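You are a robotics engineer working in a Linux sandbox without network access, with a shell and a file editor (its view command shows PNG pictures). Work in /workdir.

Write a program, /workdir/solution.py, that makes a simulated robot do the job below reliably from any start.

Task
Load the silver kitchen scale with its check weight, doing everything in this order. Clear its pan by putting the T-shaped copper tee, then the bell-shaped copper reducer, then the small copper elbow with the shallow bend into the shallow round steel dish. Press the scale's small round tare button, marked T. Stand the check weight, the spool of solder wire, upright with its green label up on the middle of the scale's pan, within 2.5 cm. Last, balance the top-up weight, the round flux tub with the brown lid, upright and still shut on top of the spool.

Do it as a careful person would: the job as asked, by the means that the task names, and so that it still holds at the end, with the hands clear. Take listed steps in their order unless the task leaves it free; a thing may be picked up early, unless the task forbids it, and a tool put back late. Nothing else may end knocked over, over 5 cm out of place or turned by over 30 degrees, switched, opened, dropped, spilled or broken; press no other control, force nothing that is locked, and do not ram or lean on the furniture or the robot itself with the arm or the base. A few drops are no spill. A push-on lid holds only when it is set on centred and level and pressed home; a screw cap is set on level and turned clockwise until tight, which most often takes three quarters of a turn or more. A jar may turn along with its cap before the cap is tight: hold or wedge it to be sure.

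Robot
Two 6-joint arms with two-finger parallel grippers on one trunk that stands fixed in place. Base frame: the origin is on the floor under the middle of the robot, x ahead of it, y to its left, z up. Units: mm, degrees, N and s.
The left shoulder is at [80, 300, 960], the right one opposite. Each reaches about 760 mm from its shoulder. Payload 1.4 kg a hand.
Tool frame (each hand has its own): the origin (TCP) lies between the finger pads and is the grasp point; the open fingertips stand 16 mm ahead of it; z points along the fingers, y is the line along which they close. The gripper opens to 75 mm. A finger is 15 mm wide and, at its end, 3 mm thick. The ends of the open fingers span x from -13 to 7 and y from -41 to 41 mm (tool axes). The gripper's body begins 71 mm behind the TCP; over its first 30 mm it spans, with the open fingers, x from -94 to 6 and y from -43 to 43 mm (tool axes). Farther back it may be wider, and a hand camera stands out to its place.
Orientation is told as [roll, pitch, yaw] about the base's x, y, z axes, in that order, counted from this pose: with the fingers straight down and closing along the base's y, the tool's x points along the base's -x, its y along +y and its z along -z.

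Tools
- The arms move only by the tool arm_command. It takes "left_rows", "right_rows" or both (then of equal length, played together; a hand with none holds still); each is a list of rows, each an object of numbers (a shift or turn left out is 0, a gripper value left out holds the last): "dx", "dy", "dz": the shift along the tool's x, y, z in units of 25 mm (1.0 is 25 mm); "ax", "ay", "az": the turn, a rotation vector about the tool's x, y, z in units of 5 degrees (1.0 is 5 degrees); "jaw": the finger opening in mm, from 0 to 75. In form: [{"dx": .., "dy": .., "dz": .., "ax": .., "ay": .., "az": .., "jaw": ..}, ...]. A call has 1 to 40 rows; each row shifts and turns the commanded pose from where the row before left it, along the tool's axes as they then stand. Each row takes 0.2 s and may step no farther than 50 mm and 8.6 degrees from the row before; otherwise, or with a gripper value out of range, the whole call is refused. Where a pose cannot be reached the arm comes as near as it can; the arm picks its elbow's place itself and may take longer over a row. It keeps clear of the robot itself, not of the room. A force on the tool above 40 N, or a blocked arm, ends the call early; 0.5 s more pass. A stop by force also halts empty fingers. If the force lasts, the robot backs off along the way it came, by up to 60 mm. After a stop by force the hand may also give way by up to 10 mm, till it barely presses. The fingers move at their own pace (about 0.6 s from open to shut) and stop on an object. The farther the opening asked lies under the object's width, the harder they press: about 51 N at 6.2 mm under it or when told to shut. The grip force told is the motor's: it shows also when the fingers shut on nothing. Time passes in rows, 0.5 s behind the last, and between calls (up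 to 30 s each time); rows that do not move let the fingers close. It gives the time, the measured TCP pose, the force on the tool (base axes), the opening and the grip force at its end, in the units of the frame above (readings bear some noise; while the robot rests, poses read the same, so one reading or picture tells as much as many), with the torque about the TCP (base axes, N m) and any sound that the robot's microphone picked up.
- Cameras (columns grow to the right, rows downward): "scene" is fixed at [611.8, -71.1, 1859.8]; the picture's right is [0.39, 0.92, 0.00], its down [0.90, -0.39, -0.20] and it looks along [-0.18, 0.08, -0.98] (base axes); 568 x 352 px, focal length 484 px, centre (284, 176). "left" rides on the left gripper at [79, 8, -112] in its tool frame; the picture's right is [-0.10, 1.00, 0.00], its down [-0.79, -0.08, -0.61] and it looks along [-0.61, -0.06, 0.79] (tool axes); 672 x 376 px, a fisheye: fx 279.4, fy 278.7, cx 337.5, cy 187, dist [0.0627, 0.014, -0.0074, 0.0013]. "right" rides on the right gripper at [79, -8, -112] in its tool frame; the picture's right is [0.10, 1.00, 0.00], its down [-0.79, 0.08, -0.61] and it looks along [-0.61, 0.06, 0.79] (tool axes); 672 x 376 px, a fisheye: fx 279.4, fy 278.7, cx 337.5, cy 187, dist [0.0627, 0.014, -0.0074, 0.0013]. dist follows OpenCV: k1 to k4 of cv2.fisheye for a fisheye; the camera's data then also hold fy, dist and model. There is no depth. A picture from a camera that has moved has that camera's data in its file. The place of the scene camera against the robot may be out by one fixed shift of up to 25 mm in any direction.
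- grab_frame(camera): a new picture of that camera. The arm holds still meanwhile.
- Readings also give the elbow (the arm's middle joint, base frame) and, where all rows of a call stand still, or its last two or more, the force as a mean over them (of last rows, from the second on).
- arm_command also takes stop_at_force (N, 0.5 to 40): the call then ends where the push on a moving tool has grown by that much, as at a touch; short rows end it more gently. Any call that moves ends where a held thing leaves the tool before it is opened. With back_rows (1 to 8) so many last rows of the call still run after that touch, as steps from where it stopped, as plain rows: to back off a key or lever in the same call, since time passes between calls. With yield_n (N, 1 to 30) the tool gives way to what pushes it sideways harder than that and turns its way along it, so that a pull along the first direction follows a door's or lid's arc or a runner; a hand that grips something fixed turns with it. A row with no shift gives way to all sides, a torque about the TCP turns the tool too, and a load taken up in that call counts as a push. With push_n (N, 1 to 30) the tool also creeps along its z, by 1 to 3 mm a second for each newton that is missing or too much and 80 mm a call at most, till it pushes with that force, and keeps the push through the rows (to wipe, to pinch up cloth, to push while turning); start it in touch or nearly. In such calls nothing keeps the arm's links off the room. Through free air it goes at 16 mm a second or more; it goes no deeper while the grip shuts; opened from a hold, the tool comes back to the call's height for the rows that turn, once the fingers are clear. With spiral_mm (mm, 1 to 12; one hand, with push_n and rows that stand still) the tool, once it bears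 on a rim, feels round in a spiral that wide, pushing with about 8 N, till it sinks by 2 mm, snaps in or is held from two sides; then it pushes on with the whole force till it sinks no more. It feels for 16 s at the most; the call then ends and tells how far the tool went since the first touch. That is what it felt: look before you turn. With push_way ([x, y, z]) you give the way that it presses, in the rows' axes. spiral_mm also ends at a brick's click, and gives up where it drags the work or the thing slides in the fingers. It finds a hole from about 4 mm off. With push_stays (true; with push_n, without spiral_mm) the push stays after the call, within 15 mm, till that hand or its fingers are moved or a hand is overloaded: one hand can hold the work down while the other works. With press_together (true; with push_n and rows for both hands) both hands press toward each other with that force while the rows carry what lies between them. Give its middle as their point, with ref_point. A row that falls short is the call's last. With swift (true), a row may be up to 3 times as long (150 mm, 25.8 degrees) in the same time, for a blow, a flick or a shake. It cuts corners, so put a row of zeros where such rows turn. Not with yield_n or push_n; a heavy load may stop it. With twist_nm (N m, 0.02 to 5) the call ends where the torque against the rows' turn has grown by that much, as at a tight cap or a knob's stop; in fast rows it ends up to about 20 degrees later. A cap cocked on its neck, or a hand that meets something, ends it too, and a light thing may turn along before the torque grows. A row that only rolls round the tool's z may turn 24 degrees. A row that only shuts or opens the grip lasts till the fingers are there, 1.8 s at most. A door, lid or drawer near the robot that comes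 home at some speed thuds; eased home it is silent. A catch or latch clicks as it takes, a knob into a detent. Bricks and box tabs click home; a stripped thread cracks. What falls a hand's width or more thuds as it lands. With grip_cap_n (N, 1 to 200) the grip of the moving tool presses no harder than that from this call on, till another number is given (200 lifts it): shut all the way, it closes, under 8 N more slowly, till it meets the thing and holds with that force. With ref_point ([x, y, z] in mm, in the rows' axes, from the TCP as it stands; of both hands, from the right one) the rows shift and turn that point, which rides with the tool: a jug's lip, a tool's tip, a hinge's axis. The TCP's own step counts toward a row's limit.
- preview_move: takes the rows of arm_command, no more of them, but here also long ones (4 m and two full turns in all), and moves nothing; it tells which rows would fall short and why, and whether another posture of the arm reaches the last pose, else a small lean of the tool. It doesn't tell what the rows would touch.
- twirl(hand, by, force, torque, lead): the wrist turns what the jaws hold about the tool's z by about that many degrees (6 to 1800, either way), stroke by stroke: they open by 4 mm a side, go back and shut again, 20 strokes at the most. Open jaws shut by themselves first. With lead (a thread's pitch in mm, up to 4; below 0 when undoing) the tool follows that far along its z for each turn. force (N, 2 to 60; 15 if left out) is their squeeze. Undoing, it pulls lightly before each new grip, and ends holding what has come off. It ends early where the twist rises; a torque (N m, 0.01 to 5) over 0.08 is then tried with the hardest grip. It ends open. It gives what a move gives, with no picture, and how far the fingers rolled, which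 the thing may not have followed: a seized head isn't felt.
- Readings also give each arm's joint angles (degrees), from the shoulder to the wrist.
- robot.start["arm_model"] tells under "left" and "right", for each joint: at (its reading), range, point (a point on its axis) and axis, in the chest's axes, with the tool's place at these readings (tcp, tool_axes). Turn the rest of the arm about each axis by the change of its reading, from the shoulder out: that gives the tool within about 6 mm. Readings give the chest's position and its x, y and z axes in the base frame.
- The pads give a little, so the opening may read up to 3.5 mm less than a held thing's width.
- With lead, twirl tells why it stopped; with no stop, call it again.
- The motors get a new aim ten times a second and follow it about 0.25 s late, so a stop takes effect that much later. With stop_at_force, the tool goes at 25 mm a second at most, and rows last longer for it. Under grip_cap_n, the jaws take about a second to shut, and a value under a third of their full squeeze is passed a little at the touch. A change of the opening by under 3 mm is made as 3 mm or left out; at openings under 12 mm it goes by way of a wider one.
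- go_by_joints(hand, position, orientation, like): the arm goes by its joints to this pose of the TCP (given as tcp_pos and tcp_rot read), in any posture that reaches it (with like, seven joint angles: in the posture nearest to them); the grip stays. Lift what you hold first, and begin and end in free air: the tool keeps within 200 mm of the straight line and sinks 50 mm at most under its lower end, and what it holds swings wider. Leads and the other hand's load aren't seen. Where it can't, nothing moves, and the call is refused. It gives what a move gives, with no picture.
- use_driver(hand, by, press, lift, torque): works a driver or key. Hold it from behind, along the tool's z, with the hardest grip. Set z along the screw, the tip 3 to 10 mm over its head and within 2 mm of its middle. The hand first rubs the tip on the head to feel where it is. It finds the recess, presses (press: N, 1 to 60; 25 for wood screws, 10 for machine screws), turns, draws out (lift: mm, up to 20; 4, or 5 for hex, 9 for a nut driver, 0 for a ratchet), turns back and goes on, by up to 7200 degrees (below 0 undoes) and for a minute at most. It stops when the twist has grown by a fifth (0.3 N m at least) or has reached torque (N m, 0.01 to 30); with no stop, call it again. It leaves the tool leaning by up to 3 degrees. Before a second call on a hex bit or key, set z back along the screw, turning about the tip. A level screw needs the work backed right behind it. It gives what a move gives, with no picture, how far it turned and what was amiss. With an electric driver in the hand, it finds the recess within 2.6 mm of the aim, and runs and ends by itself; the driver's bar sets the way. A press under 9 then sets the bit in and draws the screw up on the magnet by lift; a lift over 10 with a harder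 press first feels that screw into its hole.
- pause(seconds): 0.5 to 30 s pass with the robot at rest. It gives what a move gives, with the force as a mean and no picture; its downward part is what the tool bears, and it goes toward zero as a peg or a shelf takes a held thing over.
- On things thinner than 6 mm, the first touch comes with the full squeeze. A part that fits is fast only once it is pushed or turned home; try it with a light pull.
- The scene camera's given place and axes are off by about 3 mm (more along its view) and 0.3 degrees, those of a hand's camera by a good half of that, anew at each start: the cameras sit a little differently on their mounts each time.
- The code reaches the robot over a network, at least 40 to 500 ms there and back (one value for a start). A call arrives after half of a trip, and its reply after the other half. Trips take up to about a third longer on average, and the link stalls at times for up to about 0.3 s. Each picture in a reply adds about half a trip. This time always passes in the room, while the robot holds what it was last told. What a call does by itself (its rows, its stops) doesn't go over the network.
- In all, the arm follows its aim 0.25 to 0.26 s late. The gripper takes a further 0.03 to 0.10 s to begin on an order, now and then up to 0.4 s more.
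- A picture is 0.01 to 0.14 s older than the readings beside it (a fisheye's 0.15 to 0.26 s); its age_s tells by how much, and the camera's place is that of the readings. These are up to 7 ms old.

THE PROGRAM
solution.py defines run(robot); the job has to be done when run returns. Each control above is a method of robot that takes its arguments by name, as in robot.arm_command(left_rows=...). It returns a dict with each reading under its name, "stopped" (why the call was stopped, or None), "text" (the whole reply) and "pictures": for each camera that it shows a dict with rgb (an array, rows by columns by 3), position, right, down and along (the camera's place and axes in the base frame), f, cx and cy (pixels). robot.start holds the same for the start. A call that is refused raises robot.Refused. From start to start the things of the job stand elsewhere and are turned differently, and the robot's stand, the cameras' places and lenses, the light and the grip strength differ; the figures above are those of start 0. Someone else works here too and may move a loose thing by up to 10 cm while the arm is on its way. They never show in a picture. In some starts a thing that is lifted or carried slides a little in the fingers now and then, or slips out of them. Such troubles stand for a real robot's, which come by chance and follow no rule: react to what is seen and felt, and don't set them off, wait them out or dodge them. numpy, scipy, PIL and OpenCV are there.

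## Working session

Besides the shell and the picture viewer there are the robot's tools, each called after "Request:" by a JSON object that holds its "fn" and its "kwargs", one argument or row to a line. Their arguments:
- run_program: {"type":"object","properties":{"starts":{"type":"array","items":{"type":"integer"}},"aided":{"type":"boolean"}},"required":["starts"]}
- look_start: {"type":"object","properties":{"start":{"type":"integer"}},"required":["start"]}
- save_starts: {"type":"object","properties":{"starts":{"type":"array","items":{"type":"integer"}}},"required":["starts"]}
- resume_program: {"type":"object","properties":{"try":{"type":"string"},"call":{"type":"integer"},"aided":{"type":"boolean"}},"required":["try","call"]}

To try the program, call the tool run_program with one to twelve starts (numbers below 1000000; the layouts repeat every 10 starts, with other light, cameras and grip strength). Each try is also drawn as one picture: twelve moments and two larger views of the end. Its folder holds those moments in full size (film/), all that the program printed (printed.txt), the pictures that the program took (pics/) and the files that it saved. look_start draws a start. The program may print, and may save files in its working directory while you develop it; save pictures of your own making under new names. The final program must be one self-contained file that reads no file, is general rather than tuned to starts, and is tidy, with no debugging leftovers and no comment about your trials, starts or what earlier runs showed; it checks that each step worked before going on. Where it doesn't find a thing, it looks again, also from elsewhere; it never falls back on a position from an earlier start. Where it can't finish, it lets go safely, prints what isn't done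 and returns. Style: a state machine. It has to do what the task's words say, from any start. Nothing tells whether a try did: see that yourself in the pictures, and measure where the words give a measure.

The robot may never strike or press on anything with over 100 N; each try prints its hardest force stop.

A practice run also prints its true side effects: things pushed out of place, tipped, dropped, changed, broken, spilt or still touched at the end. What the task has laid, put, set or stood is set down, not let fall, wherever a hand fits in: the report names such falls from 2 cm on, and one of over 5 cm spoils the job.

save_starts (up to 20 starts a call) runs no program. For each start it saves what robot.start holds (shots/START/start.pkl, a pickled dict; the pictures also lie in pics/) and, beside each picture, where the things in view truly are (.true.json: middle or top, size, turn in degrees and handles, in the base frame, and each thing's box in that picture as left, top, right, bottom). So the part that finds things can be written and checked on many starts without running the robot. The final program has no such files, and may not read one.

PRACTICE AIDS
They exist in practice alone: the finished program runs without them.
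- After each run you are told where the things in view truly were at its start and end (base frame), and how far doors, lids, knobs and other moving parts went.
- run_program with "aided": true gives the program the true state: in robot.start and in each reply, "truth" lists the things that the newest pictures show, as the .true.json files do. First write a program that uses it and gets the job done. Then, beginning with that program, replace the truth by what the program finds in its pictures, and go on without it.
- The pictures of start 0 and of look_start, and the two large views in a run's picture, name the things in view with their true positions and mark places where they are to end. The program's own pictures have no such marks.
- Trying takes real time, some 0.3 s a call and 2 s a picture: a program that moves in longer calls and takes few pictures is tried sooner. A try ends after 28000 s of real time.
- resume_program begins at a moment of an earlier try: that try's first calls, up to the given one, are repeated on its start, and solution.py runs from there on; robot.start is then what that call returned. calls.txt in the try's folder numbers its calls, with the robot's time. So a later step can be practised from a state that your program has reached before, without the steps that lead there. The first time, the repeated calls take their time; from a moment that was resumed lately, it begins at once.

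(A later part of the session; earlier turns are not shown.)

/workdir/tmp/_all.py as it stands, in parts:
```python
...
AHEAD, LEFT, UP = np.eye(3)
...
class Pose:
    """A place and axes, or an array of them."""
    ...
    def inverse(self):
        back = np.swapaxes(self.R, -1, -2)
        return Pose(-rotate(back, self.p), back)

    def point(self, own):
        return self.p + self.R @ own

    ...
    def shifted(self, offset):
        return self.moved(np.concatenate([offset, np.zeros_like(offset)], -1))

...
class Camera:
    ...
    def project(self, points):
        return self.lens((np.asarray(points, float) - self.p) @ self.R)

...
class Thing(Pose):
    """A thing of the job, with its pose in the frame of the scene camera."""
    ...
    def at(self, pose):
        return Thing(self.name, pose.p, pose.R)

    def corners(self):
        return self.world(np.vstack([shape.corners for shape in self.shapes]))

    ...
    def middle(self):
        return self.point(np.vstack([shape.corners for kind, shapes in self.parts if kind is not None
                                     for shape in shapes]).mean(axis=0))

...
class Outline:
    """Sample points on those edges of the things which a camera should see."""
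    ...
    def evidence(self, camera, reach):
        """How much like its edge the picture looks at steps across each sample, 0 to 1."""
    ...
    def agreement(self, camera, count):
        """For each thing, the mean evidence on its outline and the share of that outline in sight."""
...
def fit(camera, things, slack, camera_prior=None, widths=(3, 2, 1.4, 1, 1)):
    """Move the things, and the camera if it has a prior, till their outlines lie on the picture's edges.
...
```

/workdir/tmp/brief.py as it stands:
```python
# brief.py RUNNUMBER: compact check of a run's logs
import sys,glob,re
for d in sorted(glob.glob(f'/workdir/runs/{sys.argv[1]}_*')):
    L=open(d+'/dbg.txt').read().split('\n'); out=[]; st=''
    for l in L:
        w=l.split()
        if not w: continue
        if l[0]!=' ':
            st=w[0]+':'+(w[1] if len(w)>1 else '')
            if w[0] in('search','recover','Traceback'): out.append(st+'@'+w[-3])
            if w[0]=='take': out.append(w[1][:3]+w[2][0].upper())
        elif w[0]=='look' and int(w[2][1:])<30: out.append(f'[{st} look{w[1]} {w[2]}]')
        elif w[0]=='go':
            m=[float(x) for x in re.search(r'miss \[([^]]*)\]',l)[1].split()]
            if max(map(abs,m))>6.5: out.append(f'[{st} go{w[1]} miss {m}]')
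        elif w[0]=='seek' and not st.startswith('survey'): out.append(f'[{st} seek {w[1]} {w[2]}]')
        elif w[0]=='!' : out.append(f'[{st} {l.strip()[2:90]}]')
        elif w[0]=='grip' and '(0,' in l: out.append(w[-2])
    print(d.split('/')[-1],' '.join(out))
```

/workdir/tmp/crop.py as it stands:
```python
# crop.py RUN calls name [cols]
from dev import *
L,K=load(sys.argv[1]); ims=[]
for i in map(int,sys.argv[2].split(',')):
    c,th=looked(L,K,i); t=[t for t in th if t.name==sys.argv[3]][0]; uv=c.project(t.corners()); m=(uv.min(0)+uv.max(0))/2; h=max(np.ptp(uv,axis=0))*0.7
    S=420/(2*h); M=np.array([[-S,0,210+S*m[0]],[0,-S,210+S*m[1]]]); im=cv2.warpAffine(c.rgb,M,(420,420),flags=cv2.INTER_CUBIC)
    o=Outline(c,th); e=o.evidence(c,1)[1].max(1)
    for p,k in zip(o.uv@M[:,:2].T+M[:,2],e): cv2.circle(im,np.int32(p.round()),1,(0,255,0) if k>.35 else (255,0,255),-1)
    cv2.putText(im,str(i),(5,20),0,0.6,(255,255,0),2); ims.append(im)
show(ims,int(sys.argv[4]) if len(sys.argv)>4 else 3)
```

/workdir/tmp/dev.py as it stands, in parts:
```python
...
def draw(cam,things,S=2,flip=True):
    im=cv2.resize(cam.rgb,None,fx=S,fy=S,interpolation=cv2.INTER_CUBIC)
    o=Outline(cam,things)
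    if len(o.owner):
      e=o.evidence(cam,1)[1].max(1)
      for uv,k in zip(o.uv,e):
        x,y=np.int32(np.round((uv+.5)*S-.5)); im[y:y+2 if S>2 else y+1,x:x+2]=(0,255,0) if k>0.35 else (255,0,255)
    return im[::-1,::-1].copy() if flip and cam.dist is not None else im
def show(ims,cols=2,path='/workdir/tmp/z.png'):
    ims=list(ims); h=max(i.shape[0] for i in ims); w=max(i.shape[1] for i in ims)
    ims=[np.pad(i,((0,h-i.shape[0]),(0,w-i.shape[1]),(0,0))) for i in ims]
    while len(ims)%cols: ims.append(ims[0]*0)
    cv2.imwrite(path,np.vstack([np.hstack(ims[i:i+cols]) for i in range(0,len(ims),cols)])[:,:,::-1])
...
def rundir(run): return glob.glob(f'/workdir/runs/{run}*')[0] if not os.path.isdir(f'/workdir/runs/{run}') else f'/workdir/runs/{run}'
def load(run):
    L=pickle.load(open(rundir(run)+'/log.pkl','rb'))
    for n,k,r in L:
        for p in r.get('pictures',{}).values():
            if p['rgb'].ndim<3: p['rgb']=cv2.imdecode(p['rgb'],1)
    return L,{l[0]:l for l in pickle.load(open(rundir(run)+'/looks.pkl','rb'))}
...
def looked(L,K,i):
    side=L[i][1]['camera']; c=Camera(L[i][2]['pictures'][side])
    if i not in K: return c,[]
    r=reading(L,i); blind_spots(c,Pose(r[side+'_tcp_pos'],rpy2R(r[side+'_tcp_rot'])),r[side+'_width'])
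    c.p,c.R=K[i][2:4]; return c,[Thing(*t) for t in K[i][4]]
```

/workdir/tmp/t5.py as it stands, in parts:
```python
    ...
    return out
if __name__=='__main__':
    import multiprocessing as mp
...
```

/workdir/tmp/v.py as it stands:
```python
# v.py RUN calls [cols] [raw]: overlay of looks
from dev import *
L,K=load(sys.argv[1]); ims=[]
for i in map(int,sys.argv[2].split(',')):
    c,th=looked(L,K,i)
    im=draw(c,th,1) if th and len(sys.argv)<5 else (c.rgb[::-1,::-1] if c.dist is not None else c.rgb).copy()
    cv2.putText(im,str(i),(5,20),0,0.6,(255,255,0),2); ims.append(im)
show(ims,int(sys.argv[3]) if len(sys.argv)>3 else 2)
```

```bash
cd /workdir && python3 tmp/brief.py 026; awk '/^approach spool/{f=1} f' runs/026_start108/dbg.txt | cut -c1-190 | head -48; echo; awk '/^carry spool/{f=1} f' runs/026_start140/dbg.txt | cut -c1-190 | head -24
```

```text
026_start106 teeL 38.8 redL 44.6 elbL 18.4 [press:tare 78 ['heard: click']] spoR 56.0 [lift:spool 89 ['stopped in row 10 (right hand): the held thing left the tool; the commanded pose is] recover:spool@90 spoR 55.9 [carry:spool seek scale 0.30] [carry:spool seek scale 0.40] [set_down:spool seek scale 0.26] [set_down:spool seek scale 0.40] tubR 73.3
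026_start108 teeL 38.9 [set_down:tee look18 s24] redL 44.8 elbL 18.6 [press:tare 71 ['heard: click']] spoR 55.6 [set_down:spool seek scale 0.25] [set_down:spool seek scale 0.32] [set_down:spool seek scale 0.24] [set_down:spool seek scale 0.32] recover:spool@90 spoR 55.6 [set_down:spool seek scale 0.24] [set_down:spool seek scale 0.31] [set_down:spool seek scale 0.24] [set_down:spool seek scale 0.31] [set_down:spool seek scale 0.18] [set_down:spool seek scale 0.39] spoR 55.6 [set_down:spool seek scale 0.21] [set_down:spool seek scale 0.33] [set_down:spool seek scale 0.19] [set_down:spool seek scale 0.31] recover:spool@142 spoR 55.6 [carry:spool go160 miss [7.3, 2.2, 9.9]] [carry:spool go162 miss [8.4, 3.7, 11.2]] [carry:spool go164 miss [5.7, 3.8, 11.2]] [set_down:spool go166 miss [8.8, 3.0, 24.7]] [set_down:spool go168 miss [-7.2, -4.0, -14.0]] [carry:spool go169 miss [1.2, 0.2, 15.0]] [carry:spool go171 miss [1.6, 2.8, 9.7]] [set_down:spool go173 miss [15.2, 8.0, 28.7]] [set_down:spool go175 miss [-5.7, -4.2, -8.9]] recover:spool@175 [recover:spool go176 miss [16.9, 5.1, 17.0]] [recover:spool go177 miss [16.6, 6.1, 28.4]]
026_start109 teeL 38.8 redL 44.4 elbL 18.5 [press:tare 71 ['heard: click']] spoR 55.6 [carry:spool seek scale 0.30] [carry:spool seek scale 0.39] [set_down:spool go87 miss [2.6, 1.4, 7.3]] tubL 73.8
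026_start140 teeL 38.7 redL 44.8 elbL 18.2 [press:tare 79 ['heard: click']] spoR 56.3 [set_down:spool go94 miss [3.3, 2.3, 7.7]] [set_down:spool seek scale 0.33] [set_down:spool seek scale 0.40] [set_down:spool seek scale 0.30] [set_down:spool seek scale 0.43] [carry:spool seek scale 0.30] [carry:spool seek scale 0.42] [carry:spool seek scale 0.29] [carry:spool seek scale 0.41] tubL 73.6
approach spool None call 74 t 186.4
    go 75 to [ 507.6 -246.3 1002.1] miss [-0.7  1.3  0.5] 0.1 ln31 w75.1 F [-3.7 -1.  -1.9]
    look 76 s178 err [  5.1 -18.6   4.6] [-1.1  3.2  0.7] sca63/70 dis42/30 spo72/75 tee31/8 red58/42 elb21/29
    go 77 to [ 528.6 -244.9  956.8] miss [0.3 0.4 0.8] 0.3 ln31 w75.1 F [-0.3  0.6  0.6]
    look 78 s137 err [  4.2 -16.9   4. ] [-1.1  3.2  0.9] sca59/30 dis40/28 spo65/74d2 tee34/6 red69/39
take spool right call 78 t 195.9
    go 79 to [ 539.9 -245.3  930.2] miss [-0.3 -0.1 -2.1] 0.2 ln31 w75.1 F [-1.5 -0.2 -0.7]
    look 80 s123 err [  3.6 -16.8   4.1] [-1.2  3.3  0.9] sca57/21 dis49/28 spo60/71 red71/37
    grip 81 (0, 200) 55.6 57.0
lift spool right call 81 t 201.8
    go 82 to [ 539.4 -245.4  962.1] miss [ 2.7  1.  -0.1] 0.2 ln31 w55.6 F [ 1.8  0.4 -3. ]
    look 83 s110 err [  3.7 -17.2   3.6] [-1.3  3.3  0.8] sca59/27 dis50/29 red65/39 elb14/6 spo55/53d3
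carry spool right call 83 t 204.6
    go 84 to [528.3 -46.  960.9] miss [-0.8 -0.5 -1.4] 0.5 ln29 w55.6 F [-7.1 -4.1 -7.2]
    look 85 s104 err [  5.1 -22.    3.5] [-2.6  1.9  0.7] sca37/35 dis58/18 tub61/58 spo59/52
set_down spool right call 85 t 209.2
    go 86 to [529.2 -45.7 944.2] miss [2.9 0.5 4.7] 0.8 ln31 w55.6 F [ 7.7  3.6 -2. ]
    look 87 s92 err [  4.9 -21.9   2.6] [-2.7  1.9  0.7] sca33/39 dis45/17 tub62/50 spo58/51
    seek scale 0.25 [517.1 -43.5 903.9] 1 1
    seek scale 0.32 [515.1 -42.7 903.9] -179 1
    look 89 s89 err [  4.8 -21.8   2.4] [-2.7  2.   0.7] sca30/37 dis43/17 tub61/50 spo59/51
    seek scale 0.24 [516.8 -43.4 903.9] 1 1
    seek scale 0.32 [515.2 -43.1 903.9] 1 1
recover spool right call 90 t 211.7
    go 91 to [ 538.4 -245.4  942.4] miss [ 1.6  0.4 -0.6] 0.3 ln30 w55.6 F [ 3.5  1.1 -3.6]
    go 92 to [ 538.4 -245.4  928.4] miss [ 1.6 -0.6  0.7] 0.2 ln30 w55.6 F [ 1.   1.1 -2.7]
    go 93 to [ 540.  -246.   925.1] miss [0.4 0.9 2.2] 0.3 ln31 w55.6 F [-0.7  0.1  3. ]
let_go spool right call 93 t 223.9
    grip 94 (63.6,) 63.7 0.1
    go 95 to [ 520.1 -246.6  972.4] miss [-0.3 -0.5 -0.9] 0.3 ln31 w63.7 F [ 0.5  0.  -1.6]
    look 96 s153 err [  4.4 -17.4   3.5] [-1.1  3.3  0.6] sca58/40 dis43/29 tee47/6 red65/39 elb30/10 spo68/76d2
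clear_view spool right call 96 t 228.8
    go 97 to [ 276.5 -425.  1049.8] miss [-1.   0.9 -1.2] 0.3 ln15 w37.5 F [ 0.2  0.9 -1.5]
survey spool None call 97 t 233.9
    seek scale 0.60 [515.4 -42.8 903.9] 0 1
    seek dish 0.61 [660.4 167.9 903.9] 0 1
    seek spool 0.57 [ 546.9 -241.6  903.9] 2 1
    seek tub 0.63 [414.9 147.1 903.9] 0 1
    seek reducer 0.60 [662.6 136.4 916.9] 0 1
    seek tee 0.45 [688.6 187.4 928.9] 6 1
    seek elbow 0.57 [625.5 168.5 925.7] -45 1
approach spool None call 98 t 233.9
    go 99 to [ 509.3 -246.1 1002.1] miss [ 0.9 -0.3  1.9] 0.3 ln31 w74.5 F [-3.2 -1.1 -1.5]
    look 100 s187 err [  5.  -17.4   3.6] [-0.9  3.4  0.5] sca63/64 dis54/30 tee45/6 red58/42 elb38/29 spo71/74
    go 101 to [ 529.1 -244.2  956.8] miss [ 0.6 -1.   1.2] 0.4 ln31 w74.5 F [-0.4  0.1  1.6]
    look 102 s140 err [  4.  -16.5   3.6] [-1.   3.4  0.8] sca60/28 dis43/29 red67/39 spo66/74d2
take spool right call 102 t 243.4
    go 103 to [ 540.6 -244.8  930.2] miss [ 0.3 -1.  -0.3] 0.3 ln31 w74.5 F [-0.3  1.1  1.1]

carry spool right call 91 t 215.4
    go 92 to [585.9  32.9 925.8] miss [-2.4  0.1 -0. ] 0.3 ln53 w55.7 F [-6.3 -3.8 -5. ]
    look 93 s101 err [ 15.9  18.1 -22.2] [-0.9 -1.8 -1.5] sca37/41 dis56/21 tub49/59 tee27/18 red66/6 spo50/61d4
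set_down spool right call 93 t 220.6
    go 94 to [588.7  31.5 912.4] miss [3.3 2.3 7.7] 1.4 ln58 w55.7 F [ 0.2  0.9 -0.3]
    look 95 s94 err [ 15.6  18.6 -22.7] [-0.5 -1.6 -1.5] sca33/39d2 dis69/21 tub49/54 tee1/5 red55/9 spo47/61
    seek scale 0.33 [599.7  30.4 867. ] -110 1
    seek scale 0.40 [566.4  40.6 867. ] -179 1
    look 97 s76 err [ 15.6  18.4 -22.8] [-0.4 -1.5 -1.5] sca2/27 dis70/20 tub49/54 tee0/5 red60/8 spo45/62
    seek scale 0.30 [594.2  28.4 867. ] -114 1
    seek scale 0.43 [566.3  39.6 867. ] -180 1
    go 99 to [591.4  34.3 935.4] miss [-0.1  0.7 -2.1] 0.3 ln58 w55.7 F [-0.7  0.4 -7.6]
carry spool right call 99 t 230.4
    go 100 to [543.8  34.3 928.1] miss [0.8 1.8 2.4] 0.6 ln56 w55.7 F [ 5.8  3.2 -3.8]
    look 101 s87 err [ 15.3  17.9 -23.3] [-0.7 -1.6 -1.4] sca17/51d3 dis57/18 tub49/77 tee15/12 spo49/62d2
    seek scale 0.30 [470.5 135.6 867. ] 157 1
    seek scale 0.42 [576.7  38.6 867. ] 0 1
    look 103 s101 err [ 15.5  18.3 -23.1] [-0.9 -1.5 -1.3] sca29/67d3 dis55/18 tub49/77 tee11/13 spo50/62
    seek scale 0.29 [472.  138.8 867. ] 156 1
    seek scale 0.41 [576.7  38.5 867. ] 0 1
    go 105 to [589.1  30.5 928.5] miss [ 0.3 -2.4 -2.2] 0.2 ln56 w55.7 F [-7.  -2.4 -5.7]
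    look 106 s108 err [ 15.5  19.1 -22.9] [-0.7 -1.7 -1.4] sca38/39 dis62/21 tub47/54 tee30/17 red67/12 spo49/63d2
    go 107 to [589.8  28.6 929.4] miss [-0.1  0.6 -0.1] 0.2 ln61 w55.7 F [-6.6 -2.9 -5.8]
    look 108 s114 err [ 15.2  20.4 -24. ] [-0.6 -1.7 -1.5] sca45/45d3 dis77/20 tub44/78 spo49/67d7
```

```bash
cd /workdir && awk '/^recover spool right call 142/{f=1} f' runs/026_start108/dbg.txt | grep -v seek | cut -c1-150 | sed 's/err \[[^]]*\] \[[^]]*\]//' | head -52; cd tmp; python3 - <<'E'
from dev import *
ims=[]
for run,calls in (('026_start108',(87,88)),('026_start140',(95,96))):
    L,K=load(run)
    for i in calls:
        c,th=looked(L,K,i); ims.append(draw(c,th,1) if th else c.rgb)
show(ims,2)
E
```

```text
recover spool right call 142 t 309.6
    go 143 to [498.4 -43.4 960.6] miss [-0.3 -0.  -1.3] 0.4 ln30 w55.6 F [ 6.2  3.6 -1.9]
    go 144 to [498.4 -43.4 946.6] miss [ 0.7 -0.2  2.2] 0.3 ln30 w55.6 F [ 5.4  4.3 -3.1]
    go 145 to [499.1 -43.5 944.8] miss [-0.1  0.4  1.1] 0.1 ln30 w55.6 F [-1.3  0.3  2.8]
let_go spool right call 145 t 319.0
    grip 146 (63.6,) 63.5 0.2
    go 147 to [480.9 -53.1 987.8] miss [-0.2  0.6 -1.1] 0.4 ln30 w63.5 F [-0.4 -0.4 -1.9]
    look 148 s163  sca38/61 dis70/13 tub59/74 red61/36 spo58/75
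clear_view spool right call 148 t 323.1
    go 149 to [ 276.5 -425.  1049.8] miss [-0.6  0.1 -0.7] 0.2 ln15 w37.5 F [-1.3  1.8 -2.7]
survey spool None call 149 t 330.1
approach spool None call 150 t 330.1
    go 151 to [ 469.4  -59.9 1020.1] miss [ 1.2  0.3 -0.8] 0.3 ln31 w75.1 F [-4.9 -3.2 -3.1]
    look 152 s162  sca36/64 dis76/18 tub61/74 tee5/15 red52/47 elb63/14 spo50/75d2
    go 153 to [488.5 -50.6 974.8] miss [ 0.4 -0.4  0.5] 0.2 ln31 w75.1 F [-0.9  0.5  1.6]
    look 154 s168  sca35/53 dis73/14 tub60/75 tee3/9 red65/44 spo60/74
take spool right call 154 t 340.9
    go 155 to [499.5 -45.1 948.2] miss [0.1 1.2 0. ] 0.1 ln31 w75.1 F [-0.5 -0.6  1.6]
    look 156 s153  sca24/51 dis55/13 tub62/75 tee4/6 red67/39 spo61/72
    grip 157 (0, 200) 55.6 56.9
lift spool right call 157 t 346.6
    go 158 to [500.3 -43.6 981. ] miss [ 0.8  1.2 -2.5] 0.3 ln31 w55.6 F [ 6.   3.5 -3.4]
    look 159 s123  sca36/40 dis73/9 tub59/75 red52/21 spo62/52d2
carry spool right call 159 t 349.4
    go 160 to [532.1 -44.2 960.7] miss [7.3 2.2 9.9] 2.6 ln33 w56.4 F [ 0.8  0.6 -2.9]
    look 161 s75  sca40/29 dis48/18 tub60/46 elb43/15 spo37/57d2
    go 162 to [531.6 -46.7 961.1] miss [ 8.4  3.7 11.2] 2.9 ln33 w56.4 F [7.6 6.  2.7]
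    look 163 s84  sca44/28 dis54/20 tub62/49 elb56/15 spo36/59d2
    go 164 to [529.7 -47.4 962.4] miss [ 5.7  3.8 11.2] 2.8 ln35 w56.4 F [ 4.4  3.9 -0.9]
    look 165 s95  sca45/32 dis54/21 tub62/50 elb67/15 spo42/57d3
set_down spool right call 165 t 356.1
    go 166 to [529.  -49.1 948.5] miss [ 8.8  3.  24.7] 3.9 ln39 w56.4 F [6.2 4.1 5.7]
    look 167 s95  sca42/33 dis52/15 tub64/48 tee43/6 elb46/15 spo47/57d2
    go 168 to [538.1 -46.  989.4] miss [ -7.2  -4.  -14. ] 2.9 ln36 w56.4 F [-6.  -2.5 -6.2]
carry spool right call 168 t 361.5
    go 169 to [525.8 -50.7 961.5] miss [ 1.2  0.2 15. ] 1.5 ln43 w56.4 F [5.2 2.7 1. ]
    look 170 s97  sca40/36 dis65/17 tub62/54 spo47/59
    go 171 to [527.2 -47.9 962. ] miss [1.6 2.8 9.7] 1.8 ln38 w56.4 F [-4.6 -2.5 -1.4]
    look 172 s91  sca40/39 dis53/13 tub62/54 elb32/7 spo46/56d3
set_down spool right call 172 t 365.4
    go 173 to [525.4 -48.8 943.2] miss [15.2  8.  28.7] 5.6 ln47 w56.4 F [-0.5  1.9  7. ]
    look 174 s69  sca38/25 dis48/18 tub57/42 tee23/12 red59/8 spo34/56d2
    go 175 to [540.7 -40.6 987.6] miss [-5.7 -4.2 -8.9] 2.0 ln45 w56.4 F [-4.4 -3.2 -6.7]
recover spool right call 175 t 371.1
    go 176 to [492.8 -49.3 956.5] miss [16.9  5.1 17. ] 4.7 ln47 w56.4 F [5.1 1.7 0.4]
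    go 177 to [492.8 -49.3 942.5] miss [16.6  6.1 28.4] 5.9 ln49 w56.4 F [-0.1 -0.9  5.2]
    go 178 to [509.4 -43.2 966.8] miss [ 1.8 -1.1  4.9] 0.7 ln49 w56.4 F [1.3 1.  4.4]
let_go spool right call 178 t 378.1
    grip 179 (64.4,) 64.5 0.0
    go 180 to [ 484.7  -59.7 1006.5] miss [ 1.2 -0.9  1.1] 0.4 ln49 w64.5 F [3.5 1.5 0.5]
    look 181 s148  sca44/34 dis61/26 tub63/75 tee46/13 red38/25 elb55/10 spo52/73d3
clear_view spool right call 181 t 382.2
```

View /workdir/tmp/z.png

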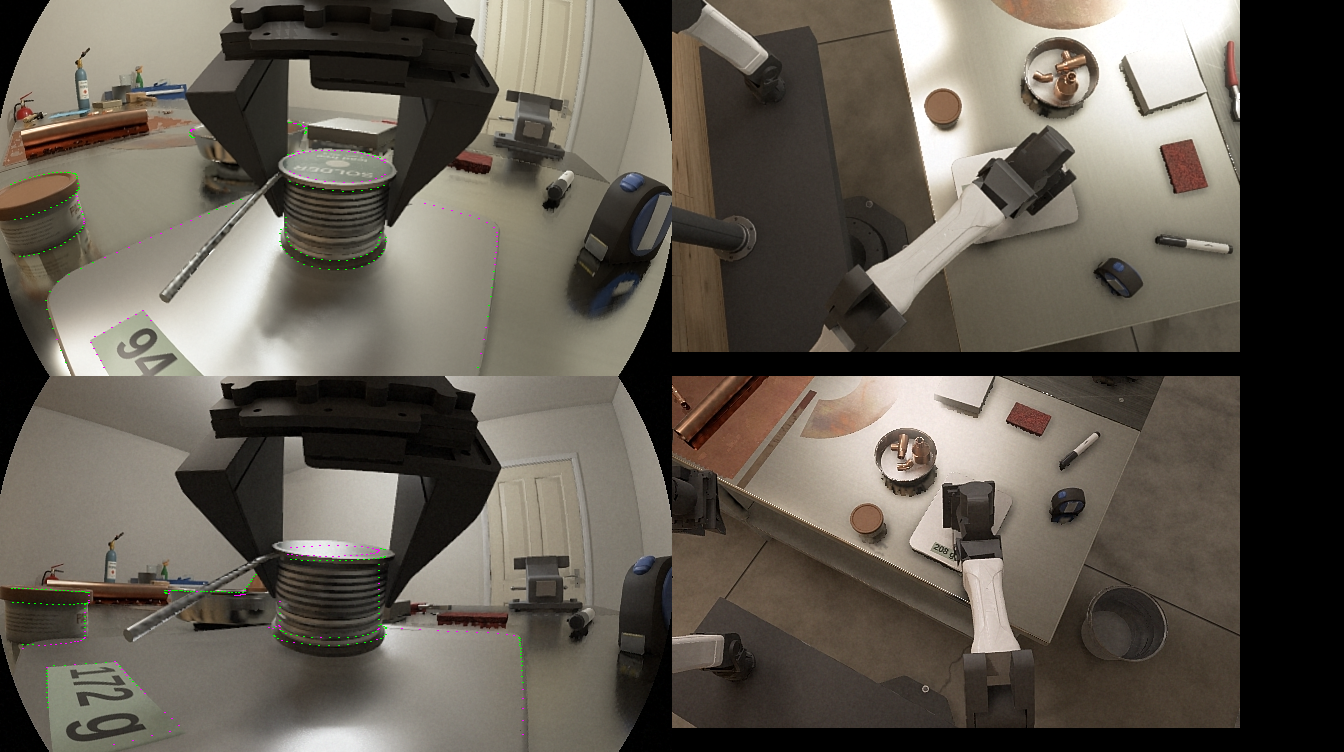

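```bash
cd /workdir/tmp; python3 v.py 026_start108 159,161,167,174; awk '/^approach spool/{f=1} f' ../runs/026_start140/dbg.txt | grep -v seek| cut -c1-150 | sed 's/err \[[^]]*\] \[[^]]*\]//' | head -14
```

```text
approach spool None call 82 t 196.2
    go 83 to [ 558.6 -204.4  953.5] miss [-0.8  1.4 -2.4] 0.1 ln46 w74.9 F [-5.6 -2.2 -1.1]
    look 84 s148  sca73/37 dis56/17 spo64/72d3 tee25/18 red72/37
    go 85 to [ 585.7 -201.3  914.8] miss [-2.   0.6 -0.1] 0.3 ln46 w74.9 F [-4.4 -1.2 -1.6]
    look 86 s123  sca72/33 dis35/14 spo57/70 tee19/11 red75/34
take spool right call 86 t 206.4
    go 87 to [ 602.2 -199.9  892.1] miss [ 0.3 -0.3  0.9] 0.2 ln46 w74.9 F [-4.9 -0.7  0.7]
    look 88 s113  sca64/20 dis75/12 spo57/70 red76/31
    grip 89 (0, 200) 56.3 51.0
lift spool right call 89 t 212.5
    go 90 to [ 603.3 -200.6  927.5] miss [ 0.5  0.2 -0.9] 0.2 ln46 w56.3 F [ 1.   0.2 -2.9]
    look 91 s99  sca57/30 dis38/12 tee27/13 red77/35 spo48/63d3
carry spool right call 91 t 215.4
    go 92 to [585.9  32.9 925.8] miss [-2.4  0.1 -0. ] 0.3 ln53 w55.7 F [-6.3 -3.8 -5. ]
```

View /workdir/tmp/z.png

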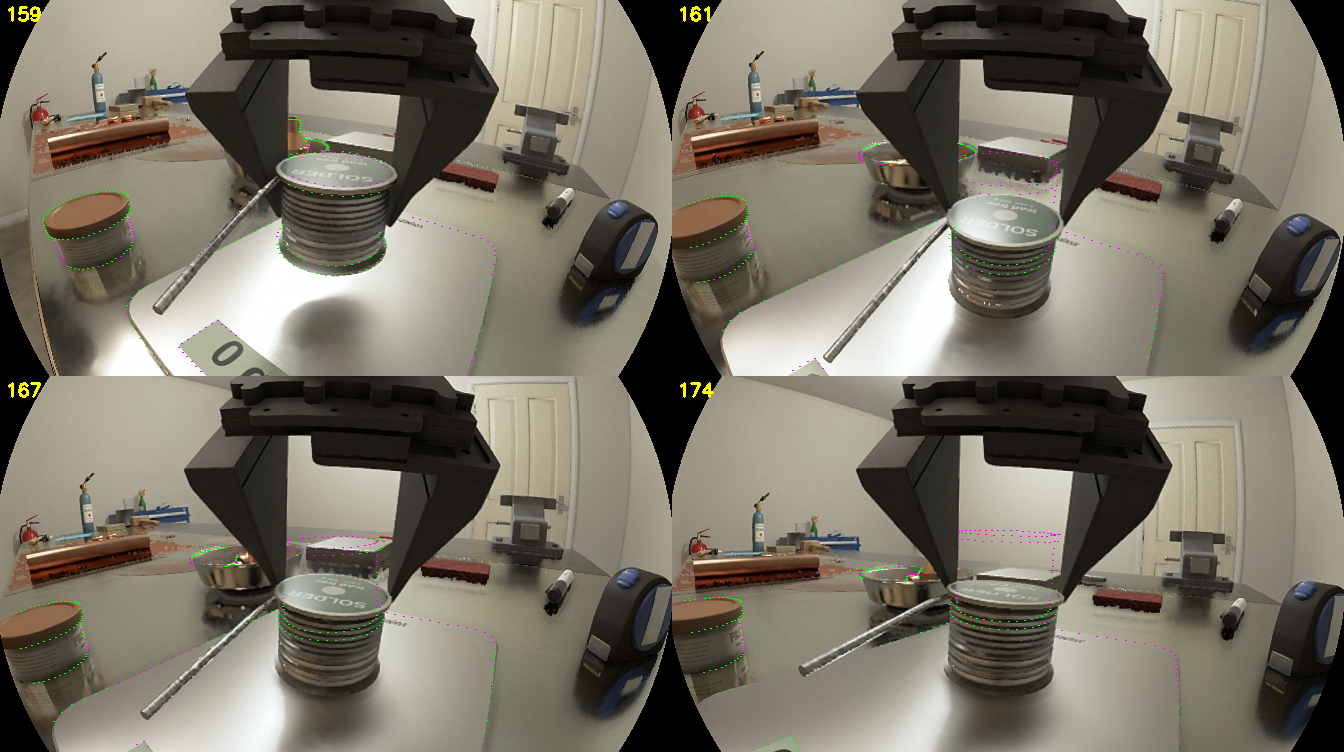

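```bash
cd /workdir/tmp; python3 crop.py 026_start140 88,91,93,95,106,108 spool 3; python3 - <<'E'
from dev import *
L,K=load('026_start140')
for i in sorted(K):
    if 88<=i<=114:
        k=K[i]; hand=Pose(k[6],k[7]); t=[Thing(*t) for t in k[4] if t[0]=='spool'][0]; h=hand.inverse()@t
        print(i,'tilt',np.degrees(np.arccos(t.R[2,2])).round(1),'inhand',h.point(UP*21),'axis angle',np.degrees(np.arctan2(h.R[0,2],-h.R[2,2])).round(1),'lean',np.degrees(np.arccos(-hand.R[2,2])).round(1))
E
```

```text
88 tilt 0.0 inhand [ 1.1 -0.4  5.9] axis angle -45.8 lean 45.8
91 tilt 6.8 inhand [-1.3  0.5 11.2] axis angle -52.8 lean 46.0
93 tilt 4.1 inhand [ 3.   2.3 11.1] axis angle -56.2 lean 53.4
95 tilt 2.2 inhand [ 2.6  2.  10.5] axis angle -55.4 lean 57.6
97 tilt 2.5 inhand [ 2.7  1.5 10.6] axis angle -55.2 lean 57.6
101 tilt 0.7 inhand [ 3.1  1.7 11. ] axis angle -55.4 lean 55.5
103 tilt 0.9 inhand [ 3.3  1.8 10.6] axis angle -55.5 lean 55.3
106 tilt 6.2 inhand [ 4.   0.8 12.6] axis angle -60.7 lean 56.0
108 tilt 4.4 inhand [ 6.7 -0.7 18.7] axis angle -64.6 lean 60.9
110 tilt 2.3 inhand [ 2.7 -0.2 14.6] axis angle -63.5 lean 64.5
114 tilt 2.7 inhand [14.5 -1.6 59.1] axis angle -63.9 lean 65.4
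```

View /workdir/tmp/z.png

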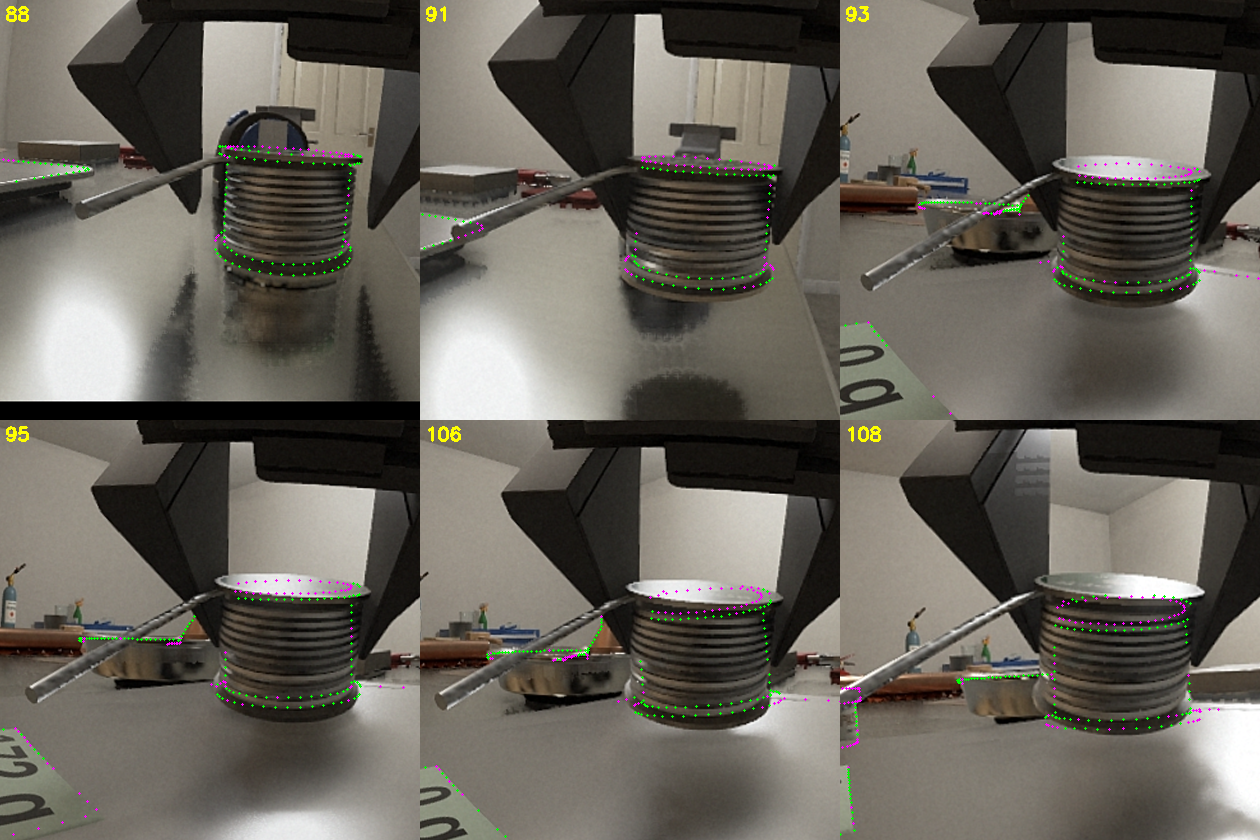

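```bash
cd /workdir/tmp; cat > inhand.py <<'E'
from dev import *
import re
def held_looks(run):
    st=None; out=[]
    for l in open(rundir(run)+'/dbg.txt'):
        w=l.split()
        if l[0]!=' ': st=w[:2]
        elif w[0]=='look' and st[0] in ('take','lift','carry','set_down'): out.append((st[0],st[1],int(w[1])))
    return out
def follow(c,load,others,slack):
    res=[]
    for slide in range(0,31,5):
        t=load.at(load.shifted(-UP*slide)); fit(c,[t],slack,widths=(4,3,2,1.4,1))
        m,s=Outline(c,[t]+others).agreement(c,1+len(others)); res.append((m[0]*(s[0]>.1)-0.003*np.linalg.norm(t.middle()-load.middle()),m[0],t))
    return res
def job(run):
    L,K=load(run); out=run; ims=[]; held=None
    for st,name,i in held_looks(run):
        if name not in sys.argv[1]: continue
        c,th=looked(L,K,i); hand=Pose(*K[i][6:8]); others=[t for t in th if t.name!=name]
        if st=='take': held=None; continue
        if held is None: t=[Thing(*t) for t in K[i][5] if t[0]==name][0]; held=first=t.at(hand.inverse()@t); out+='\n  '+name
        res=follow(c,held.at(hand@held),others,(3,4,0 if name=='spool' else 8,0 if name=='spool' else 8)); _,m,t=max(res,key=lambda r:r[0])
        d=t.middle()-(hand@first).point(Thing(name,[0,0,0]).middle()); second=max([r[1] for r in res if np.linalg.norm(r[2].p-t.p)>3]+[0])
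        if m>.2: held=t.at(hand.inverse()@t)
        out+=f' | {st[0]}{i} {m*100:.0f}/{second*100:.0f} dz{d[2]:.0f} h{np.hypot(*d[:2]):.0f}'
        uv=c.project(t.corners()[:400]); mm=c.project(t.middle()); S=1.7; M=np.array([[-S,0,130+S*mm[0]],[0,-S,130+S*mm[1]]]); im=cv2.warpAffine(c.rgb,M,(260,260),flags=cv2.INTER_CUBIC)
        o=Outline(c,[t]+others); e=o.evidence(c,1)[1].max(1)
        for p,k in zip((o.uv@M[:,:2].T+M[:,2])[o.owner==0],e[o.owner==0]): cv2.circle(im,np.int32(p.round()),1,(0,255,0) if k>.35 else (255,0,255),-1)
        cv2.putText(im,f'{run[9:]}:{i}',(5,20),0,0.6,(255,255,0),2); ims.append(((run,i),im))
    print(out,flush=True); return ims
if __name__=='__main__':
    import multiprocessing as mp
    cv2.setNumThreads(1); R=sum(mp.Pool(2).map(job,sys.argv[2:],1),[]); pickle.dump(dict(R),open('ims.pkl','wb'))
E
python3 inhand.py spool 026_start140 026_start108 026_start106 026_start109 022_start1 022_start2 022_start7; python3 - <<'E'
from dev import *
D=pickle.load(open('ims.pkl','rb')); show([D[k] for k in [('026_start140',i) for i in (91,93,95,106,108)]+[('026_start108',i) for i in (83,159,161,167,174)]],5)
E
```

```text
026_start140
  spool | l91 50/29 dz-2 h2 | c93 51/39 dz-5 h2 | s95 50/41 dz-5 h2 | s97 51/40 dz-5 h2 | c101 54/28 dz-5 h2 | c103 53/29 dz-5 h2 | c106 54/40 dz-4 h3 | c108 50/41 dz-4 h3 | s110 51/38 dz-5 h2
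026_start106
  spool | l105 47/30 dz-2 h1 | c107 53/31 dz-2 h2 | s110 52/32 dz-2 h2
026_start109
  spool | l83 50/30 dz-0 h1 | c85 53/33 dz0 h0 | s88 49/29 dz1 h0
026_start108
  spool | l83 56/33 dz1 h1 | c85 59/36 dz1 h2 | s87 58/35 dz1 h2 | s89 58/34 dz1 h2
  spool | l107 56/34 dz2 h2 | c109 57/51 dz3 h2 | s111 50/30 dz3 h1 | s113 50/30 dz2 h2 | c117 55/35 dz2 h2 | s119 54/33 dz3 h2
  spool | l135 61/37 dz1 h1 | c137 57/28 dz1 h1 | s139 59/29 dz1 h2 | s141 60/28 dz1 h2
  spool | l159 61/35 dz0 h2 | c161 55/37 dz-24 h5 | c163 55/33 dz-24 h5 | c165 57/34 dz-25 h5 | s167 49/44 dz-27 h3 | c170 54/26 dz-27 h2 | c172 46/29 dz-27 h3 | s174 44/29 dz-27 h2
022_start1
  spool | l104 40/25 dz-0 h0 | c106 41/25 dz0 h0 | s108 41/28 dz0 h0
022_start2
  spool | l96 40/28 dz1 h2 | c98 51/34 dz1 h3 | s100 50/33 dz1 h3
022_start7
  spool | l87 50/33 dz-3 h1 | c89 59/31 dz-2 h0 | s92 59/32 dz-2 h1
```

View /workdir/tmp/z.png

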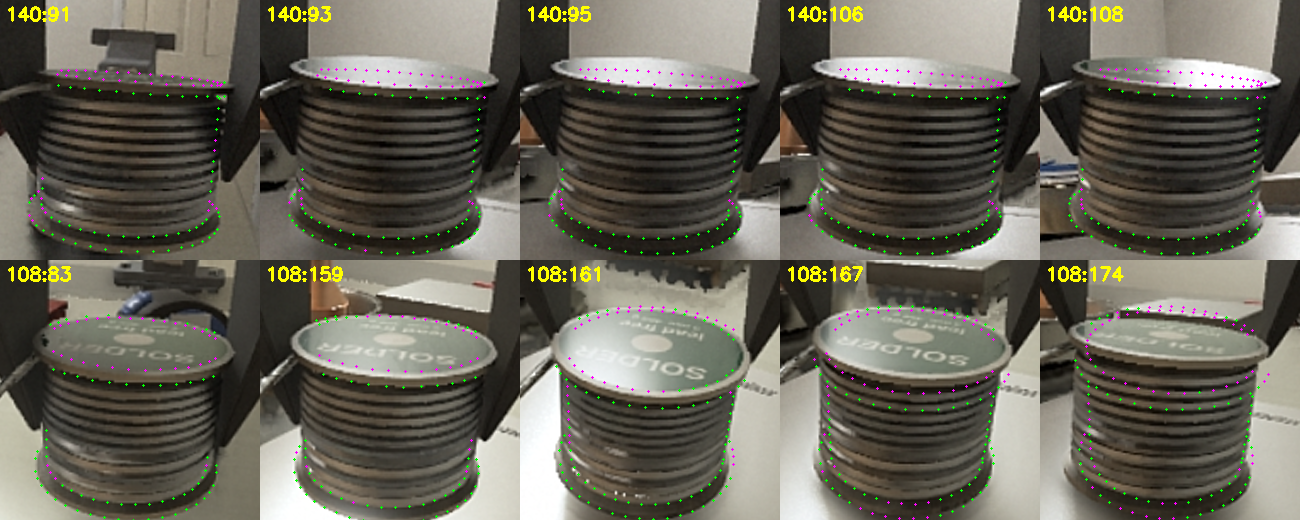

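```bash
cd /workdir/tmp; python3 inhand.py tee,reducer,elbow,tub 026_start140 026_start108 026_start106 026_start109 022_start1 022_start2 022_start7 022_start9 014_start0 014_start3 014_start4 | cut -c1-170
```

```text
026_start108
  tee | l14 59/38 dz-1 h1 | c16 49/25 dz-1 h1 | s18 24/18 dz-5 h2
  reducer | l33 75/16 dz-3 h3 | c35 72/18 dz-5 h3 | s37 70/30 dz-4 h2
  elbow | l52 53/23 dz1 h1 | c54 57/47 dz4 h2 | s56 12/47 dz5 h3
026_start140
  tee | l20 58/25 dz0 h2 | c22 49/19 dz0 h2 | s24 42/43 dz-2 h2
  reducer | l39 76/11 dz1 h3 | c41 65/13 dz1 h2 | s43 75/30 dz1 h3
  elbow | l58 48/45 dz2 h1 | c60 61/51 dz4 h1 | c62 66/38 dz3 h3 | s64 68/66 dz-1 h4
  tub | l125 50/26 dz3 h3 | c127 64/54 dz-9 h2 | c129 52/53 dz-9 h2 | s131 63/47 dz-8 h2
026_start106
  tee | l17 58/55 dz1 h1 | c19 60/16 dz1 h1 | s21 37/19 dz-1 h1
  reducer | l36 80/19 dz-2 h1 | c38 76/25 dz-1 h2 | c40 78/33 dz-2 h1 | s42 77/39 dz-1 h1
  elbow | l57 52/18 dz-1 h1 | c59 52/38 dz2 h1 | c61 46/28 dz1 h2 | s63 51/50 dz-7 h1
  tub | l126 46/43 dz2 h0 | c128 56/53 dz1 h2 | s130 65/57 dz-4 h6
026_start109
  tee | l14 63/26 dz1 h1 | c16 55/25 dz1 h1 | s18 44/26 dz2 h2
  reducer | l33 74/20 dz-4 h2 | c35 74/20 dz-4 h4 | s37 67/25 dz-4 h5
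  elbow | l52 57/54 dz-4 h1 | c54 34/34 dz-2 h1 | s56 29/14 dz-5 h1
  tub | l103 52/48 dz2 h3 | c105 60/57 dz2 h5 | s107 57/54 dz1 h5
022_start2
  tee | l27 61/30 dz-0 h1 | c29 61/60 dz-0 h1 | s31 49/42 dz1 h1
  reducer | l46 75/20 dz1 h2 | c48 75/19 dz1 h2 | s50 63/24 dz1 h1
  elbow | l65 69/24 dz0 h1 | c67 44/44 dz-1 h3 | s69 55/48 dz-19 h3
  tub | l115 61/21 dz-2 h4 | c117 61/37 dz-1 h4 | s119 69/45 dz-1 h4
022_start1
  tee | l14 60/26 dz2 h2 | c16 45/44 dz2 h1 | s18 47/16 dz2 h1
  reducer | l37 70/16 dz-2 h4
  reducer | l52 67/12 dz-0 h1 | c54 67/13 dz-0 h1 | c56 71/13 dz-1 h1 | s58 69/26 dz-0 h4
  elbow | l73 57/23 dz0 h2 | c75 34/32 dz-0 h2 | s77 23/8 dz-0 h2
  tub | l123 45/44 dz2 h1 | c125 59/58 dz2 h2 | s127 67/65 dz2 h2
022_start9
  tee | l14 49/21 dz4 h1 | c16 47/32 dz3 h2 | s18 40/13 dz3 h3
  reducer | l33 74/19 dz-0 h1 | c35 72/16 dz-0 h2 | s37 65/25 dz-0 h3
  elbow | l52 56/13 dz-1 h1 | c54 54/32 dz-3 h3 | c56 56/40 dz-3 h5 | s58 25/28 dz-2 h5
022_start7
  tee | l14 65/40 dz2 h1 | c16 56/27 dz1 h0 | c18 55/26 dz0 h1 | s20 41/27 dz2 h2
  reducer | l35 75/16 dz-1 h1 | c37 75/15 dz-1 h1 | s39 57/22 dz-1 h1
  elbow | l54 51/17 dz0 h0 | c56 46/32 dz4 h1 | c58 48/36 dz2 h2 | s60 22/8 dz3 h2
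  tub | l108 28/19 dz2 h2 | c110 39/41 dz2 h3 | s112 52/47 dz2 h4
014_start0
  tee | l14 64/36 dz-1 h2 | c16 57/25 dz-1 h2 | s18 29/19 dz-8 h3
  reducer | l33 73/12 dz0 h1 | c35 74/14 dz0 h1 | c37 74/12 dz-0 h1 | s39 77/28 dz-1 h1
  elbow | l54 65/47 dz-3 h2 | c56 71/55 dz-4 h4 | s58 63/34 dz2 h3
  tub | l145 49/19 dz3 h1 | c147 48/39 dz-1 h0 | c149 53/49 dz-10 h7 | s151 61/25 dz-10 h6
014_start3
  tee | l14 56/30 dz-2 h3 | c16 50/14 dz-1 h3 | s18 34/28 dz-1 h3
  reducer | l33 66/16 dz-1 h2 | c35 70/18 dz-2 h2 | s37 72/16 dz-2 h2
  elbow | l56 71/26 dz1 h3 | c58 59/36 dz2 h4 | c60 57/37 dz1 h4 | s62 13/10 dz1 h4
  tub | l106 58/56 dz1 h2 | c108 67/65 dz1 h3 | s110 69/66 dz1 h3
014_start4
  tee | l14 61/32 dz2 h1 | c16 54/17 dz2 h1 | s18 44/23 dz3 h1
  reducer | l33 62/21 dz-21 h4 | c35 70/30 dz-22 h4 | s37 60/29 dz-22 h2
  elbow | l52 66/19 dz-2 h2 | c54 66/34 dz-2 h2 | c56 64/36 dz-1 h3 | s58 14/58 dz-21 h2
  tub | l152 57/54 dz-2 h2 | c154 71/41 dz-2 h3 | s156 74/65 dz-2 h3
```

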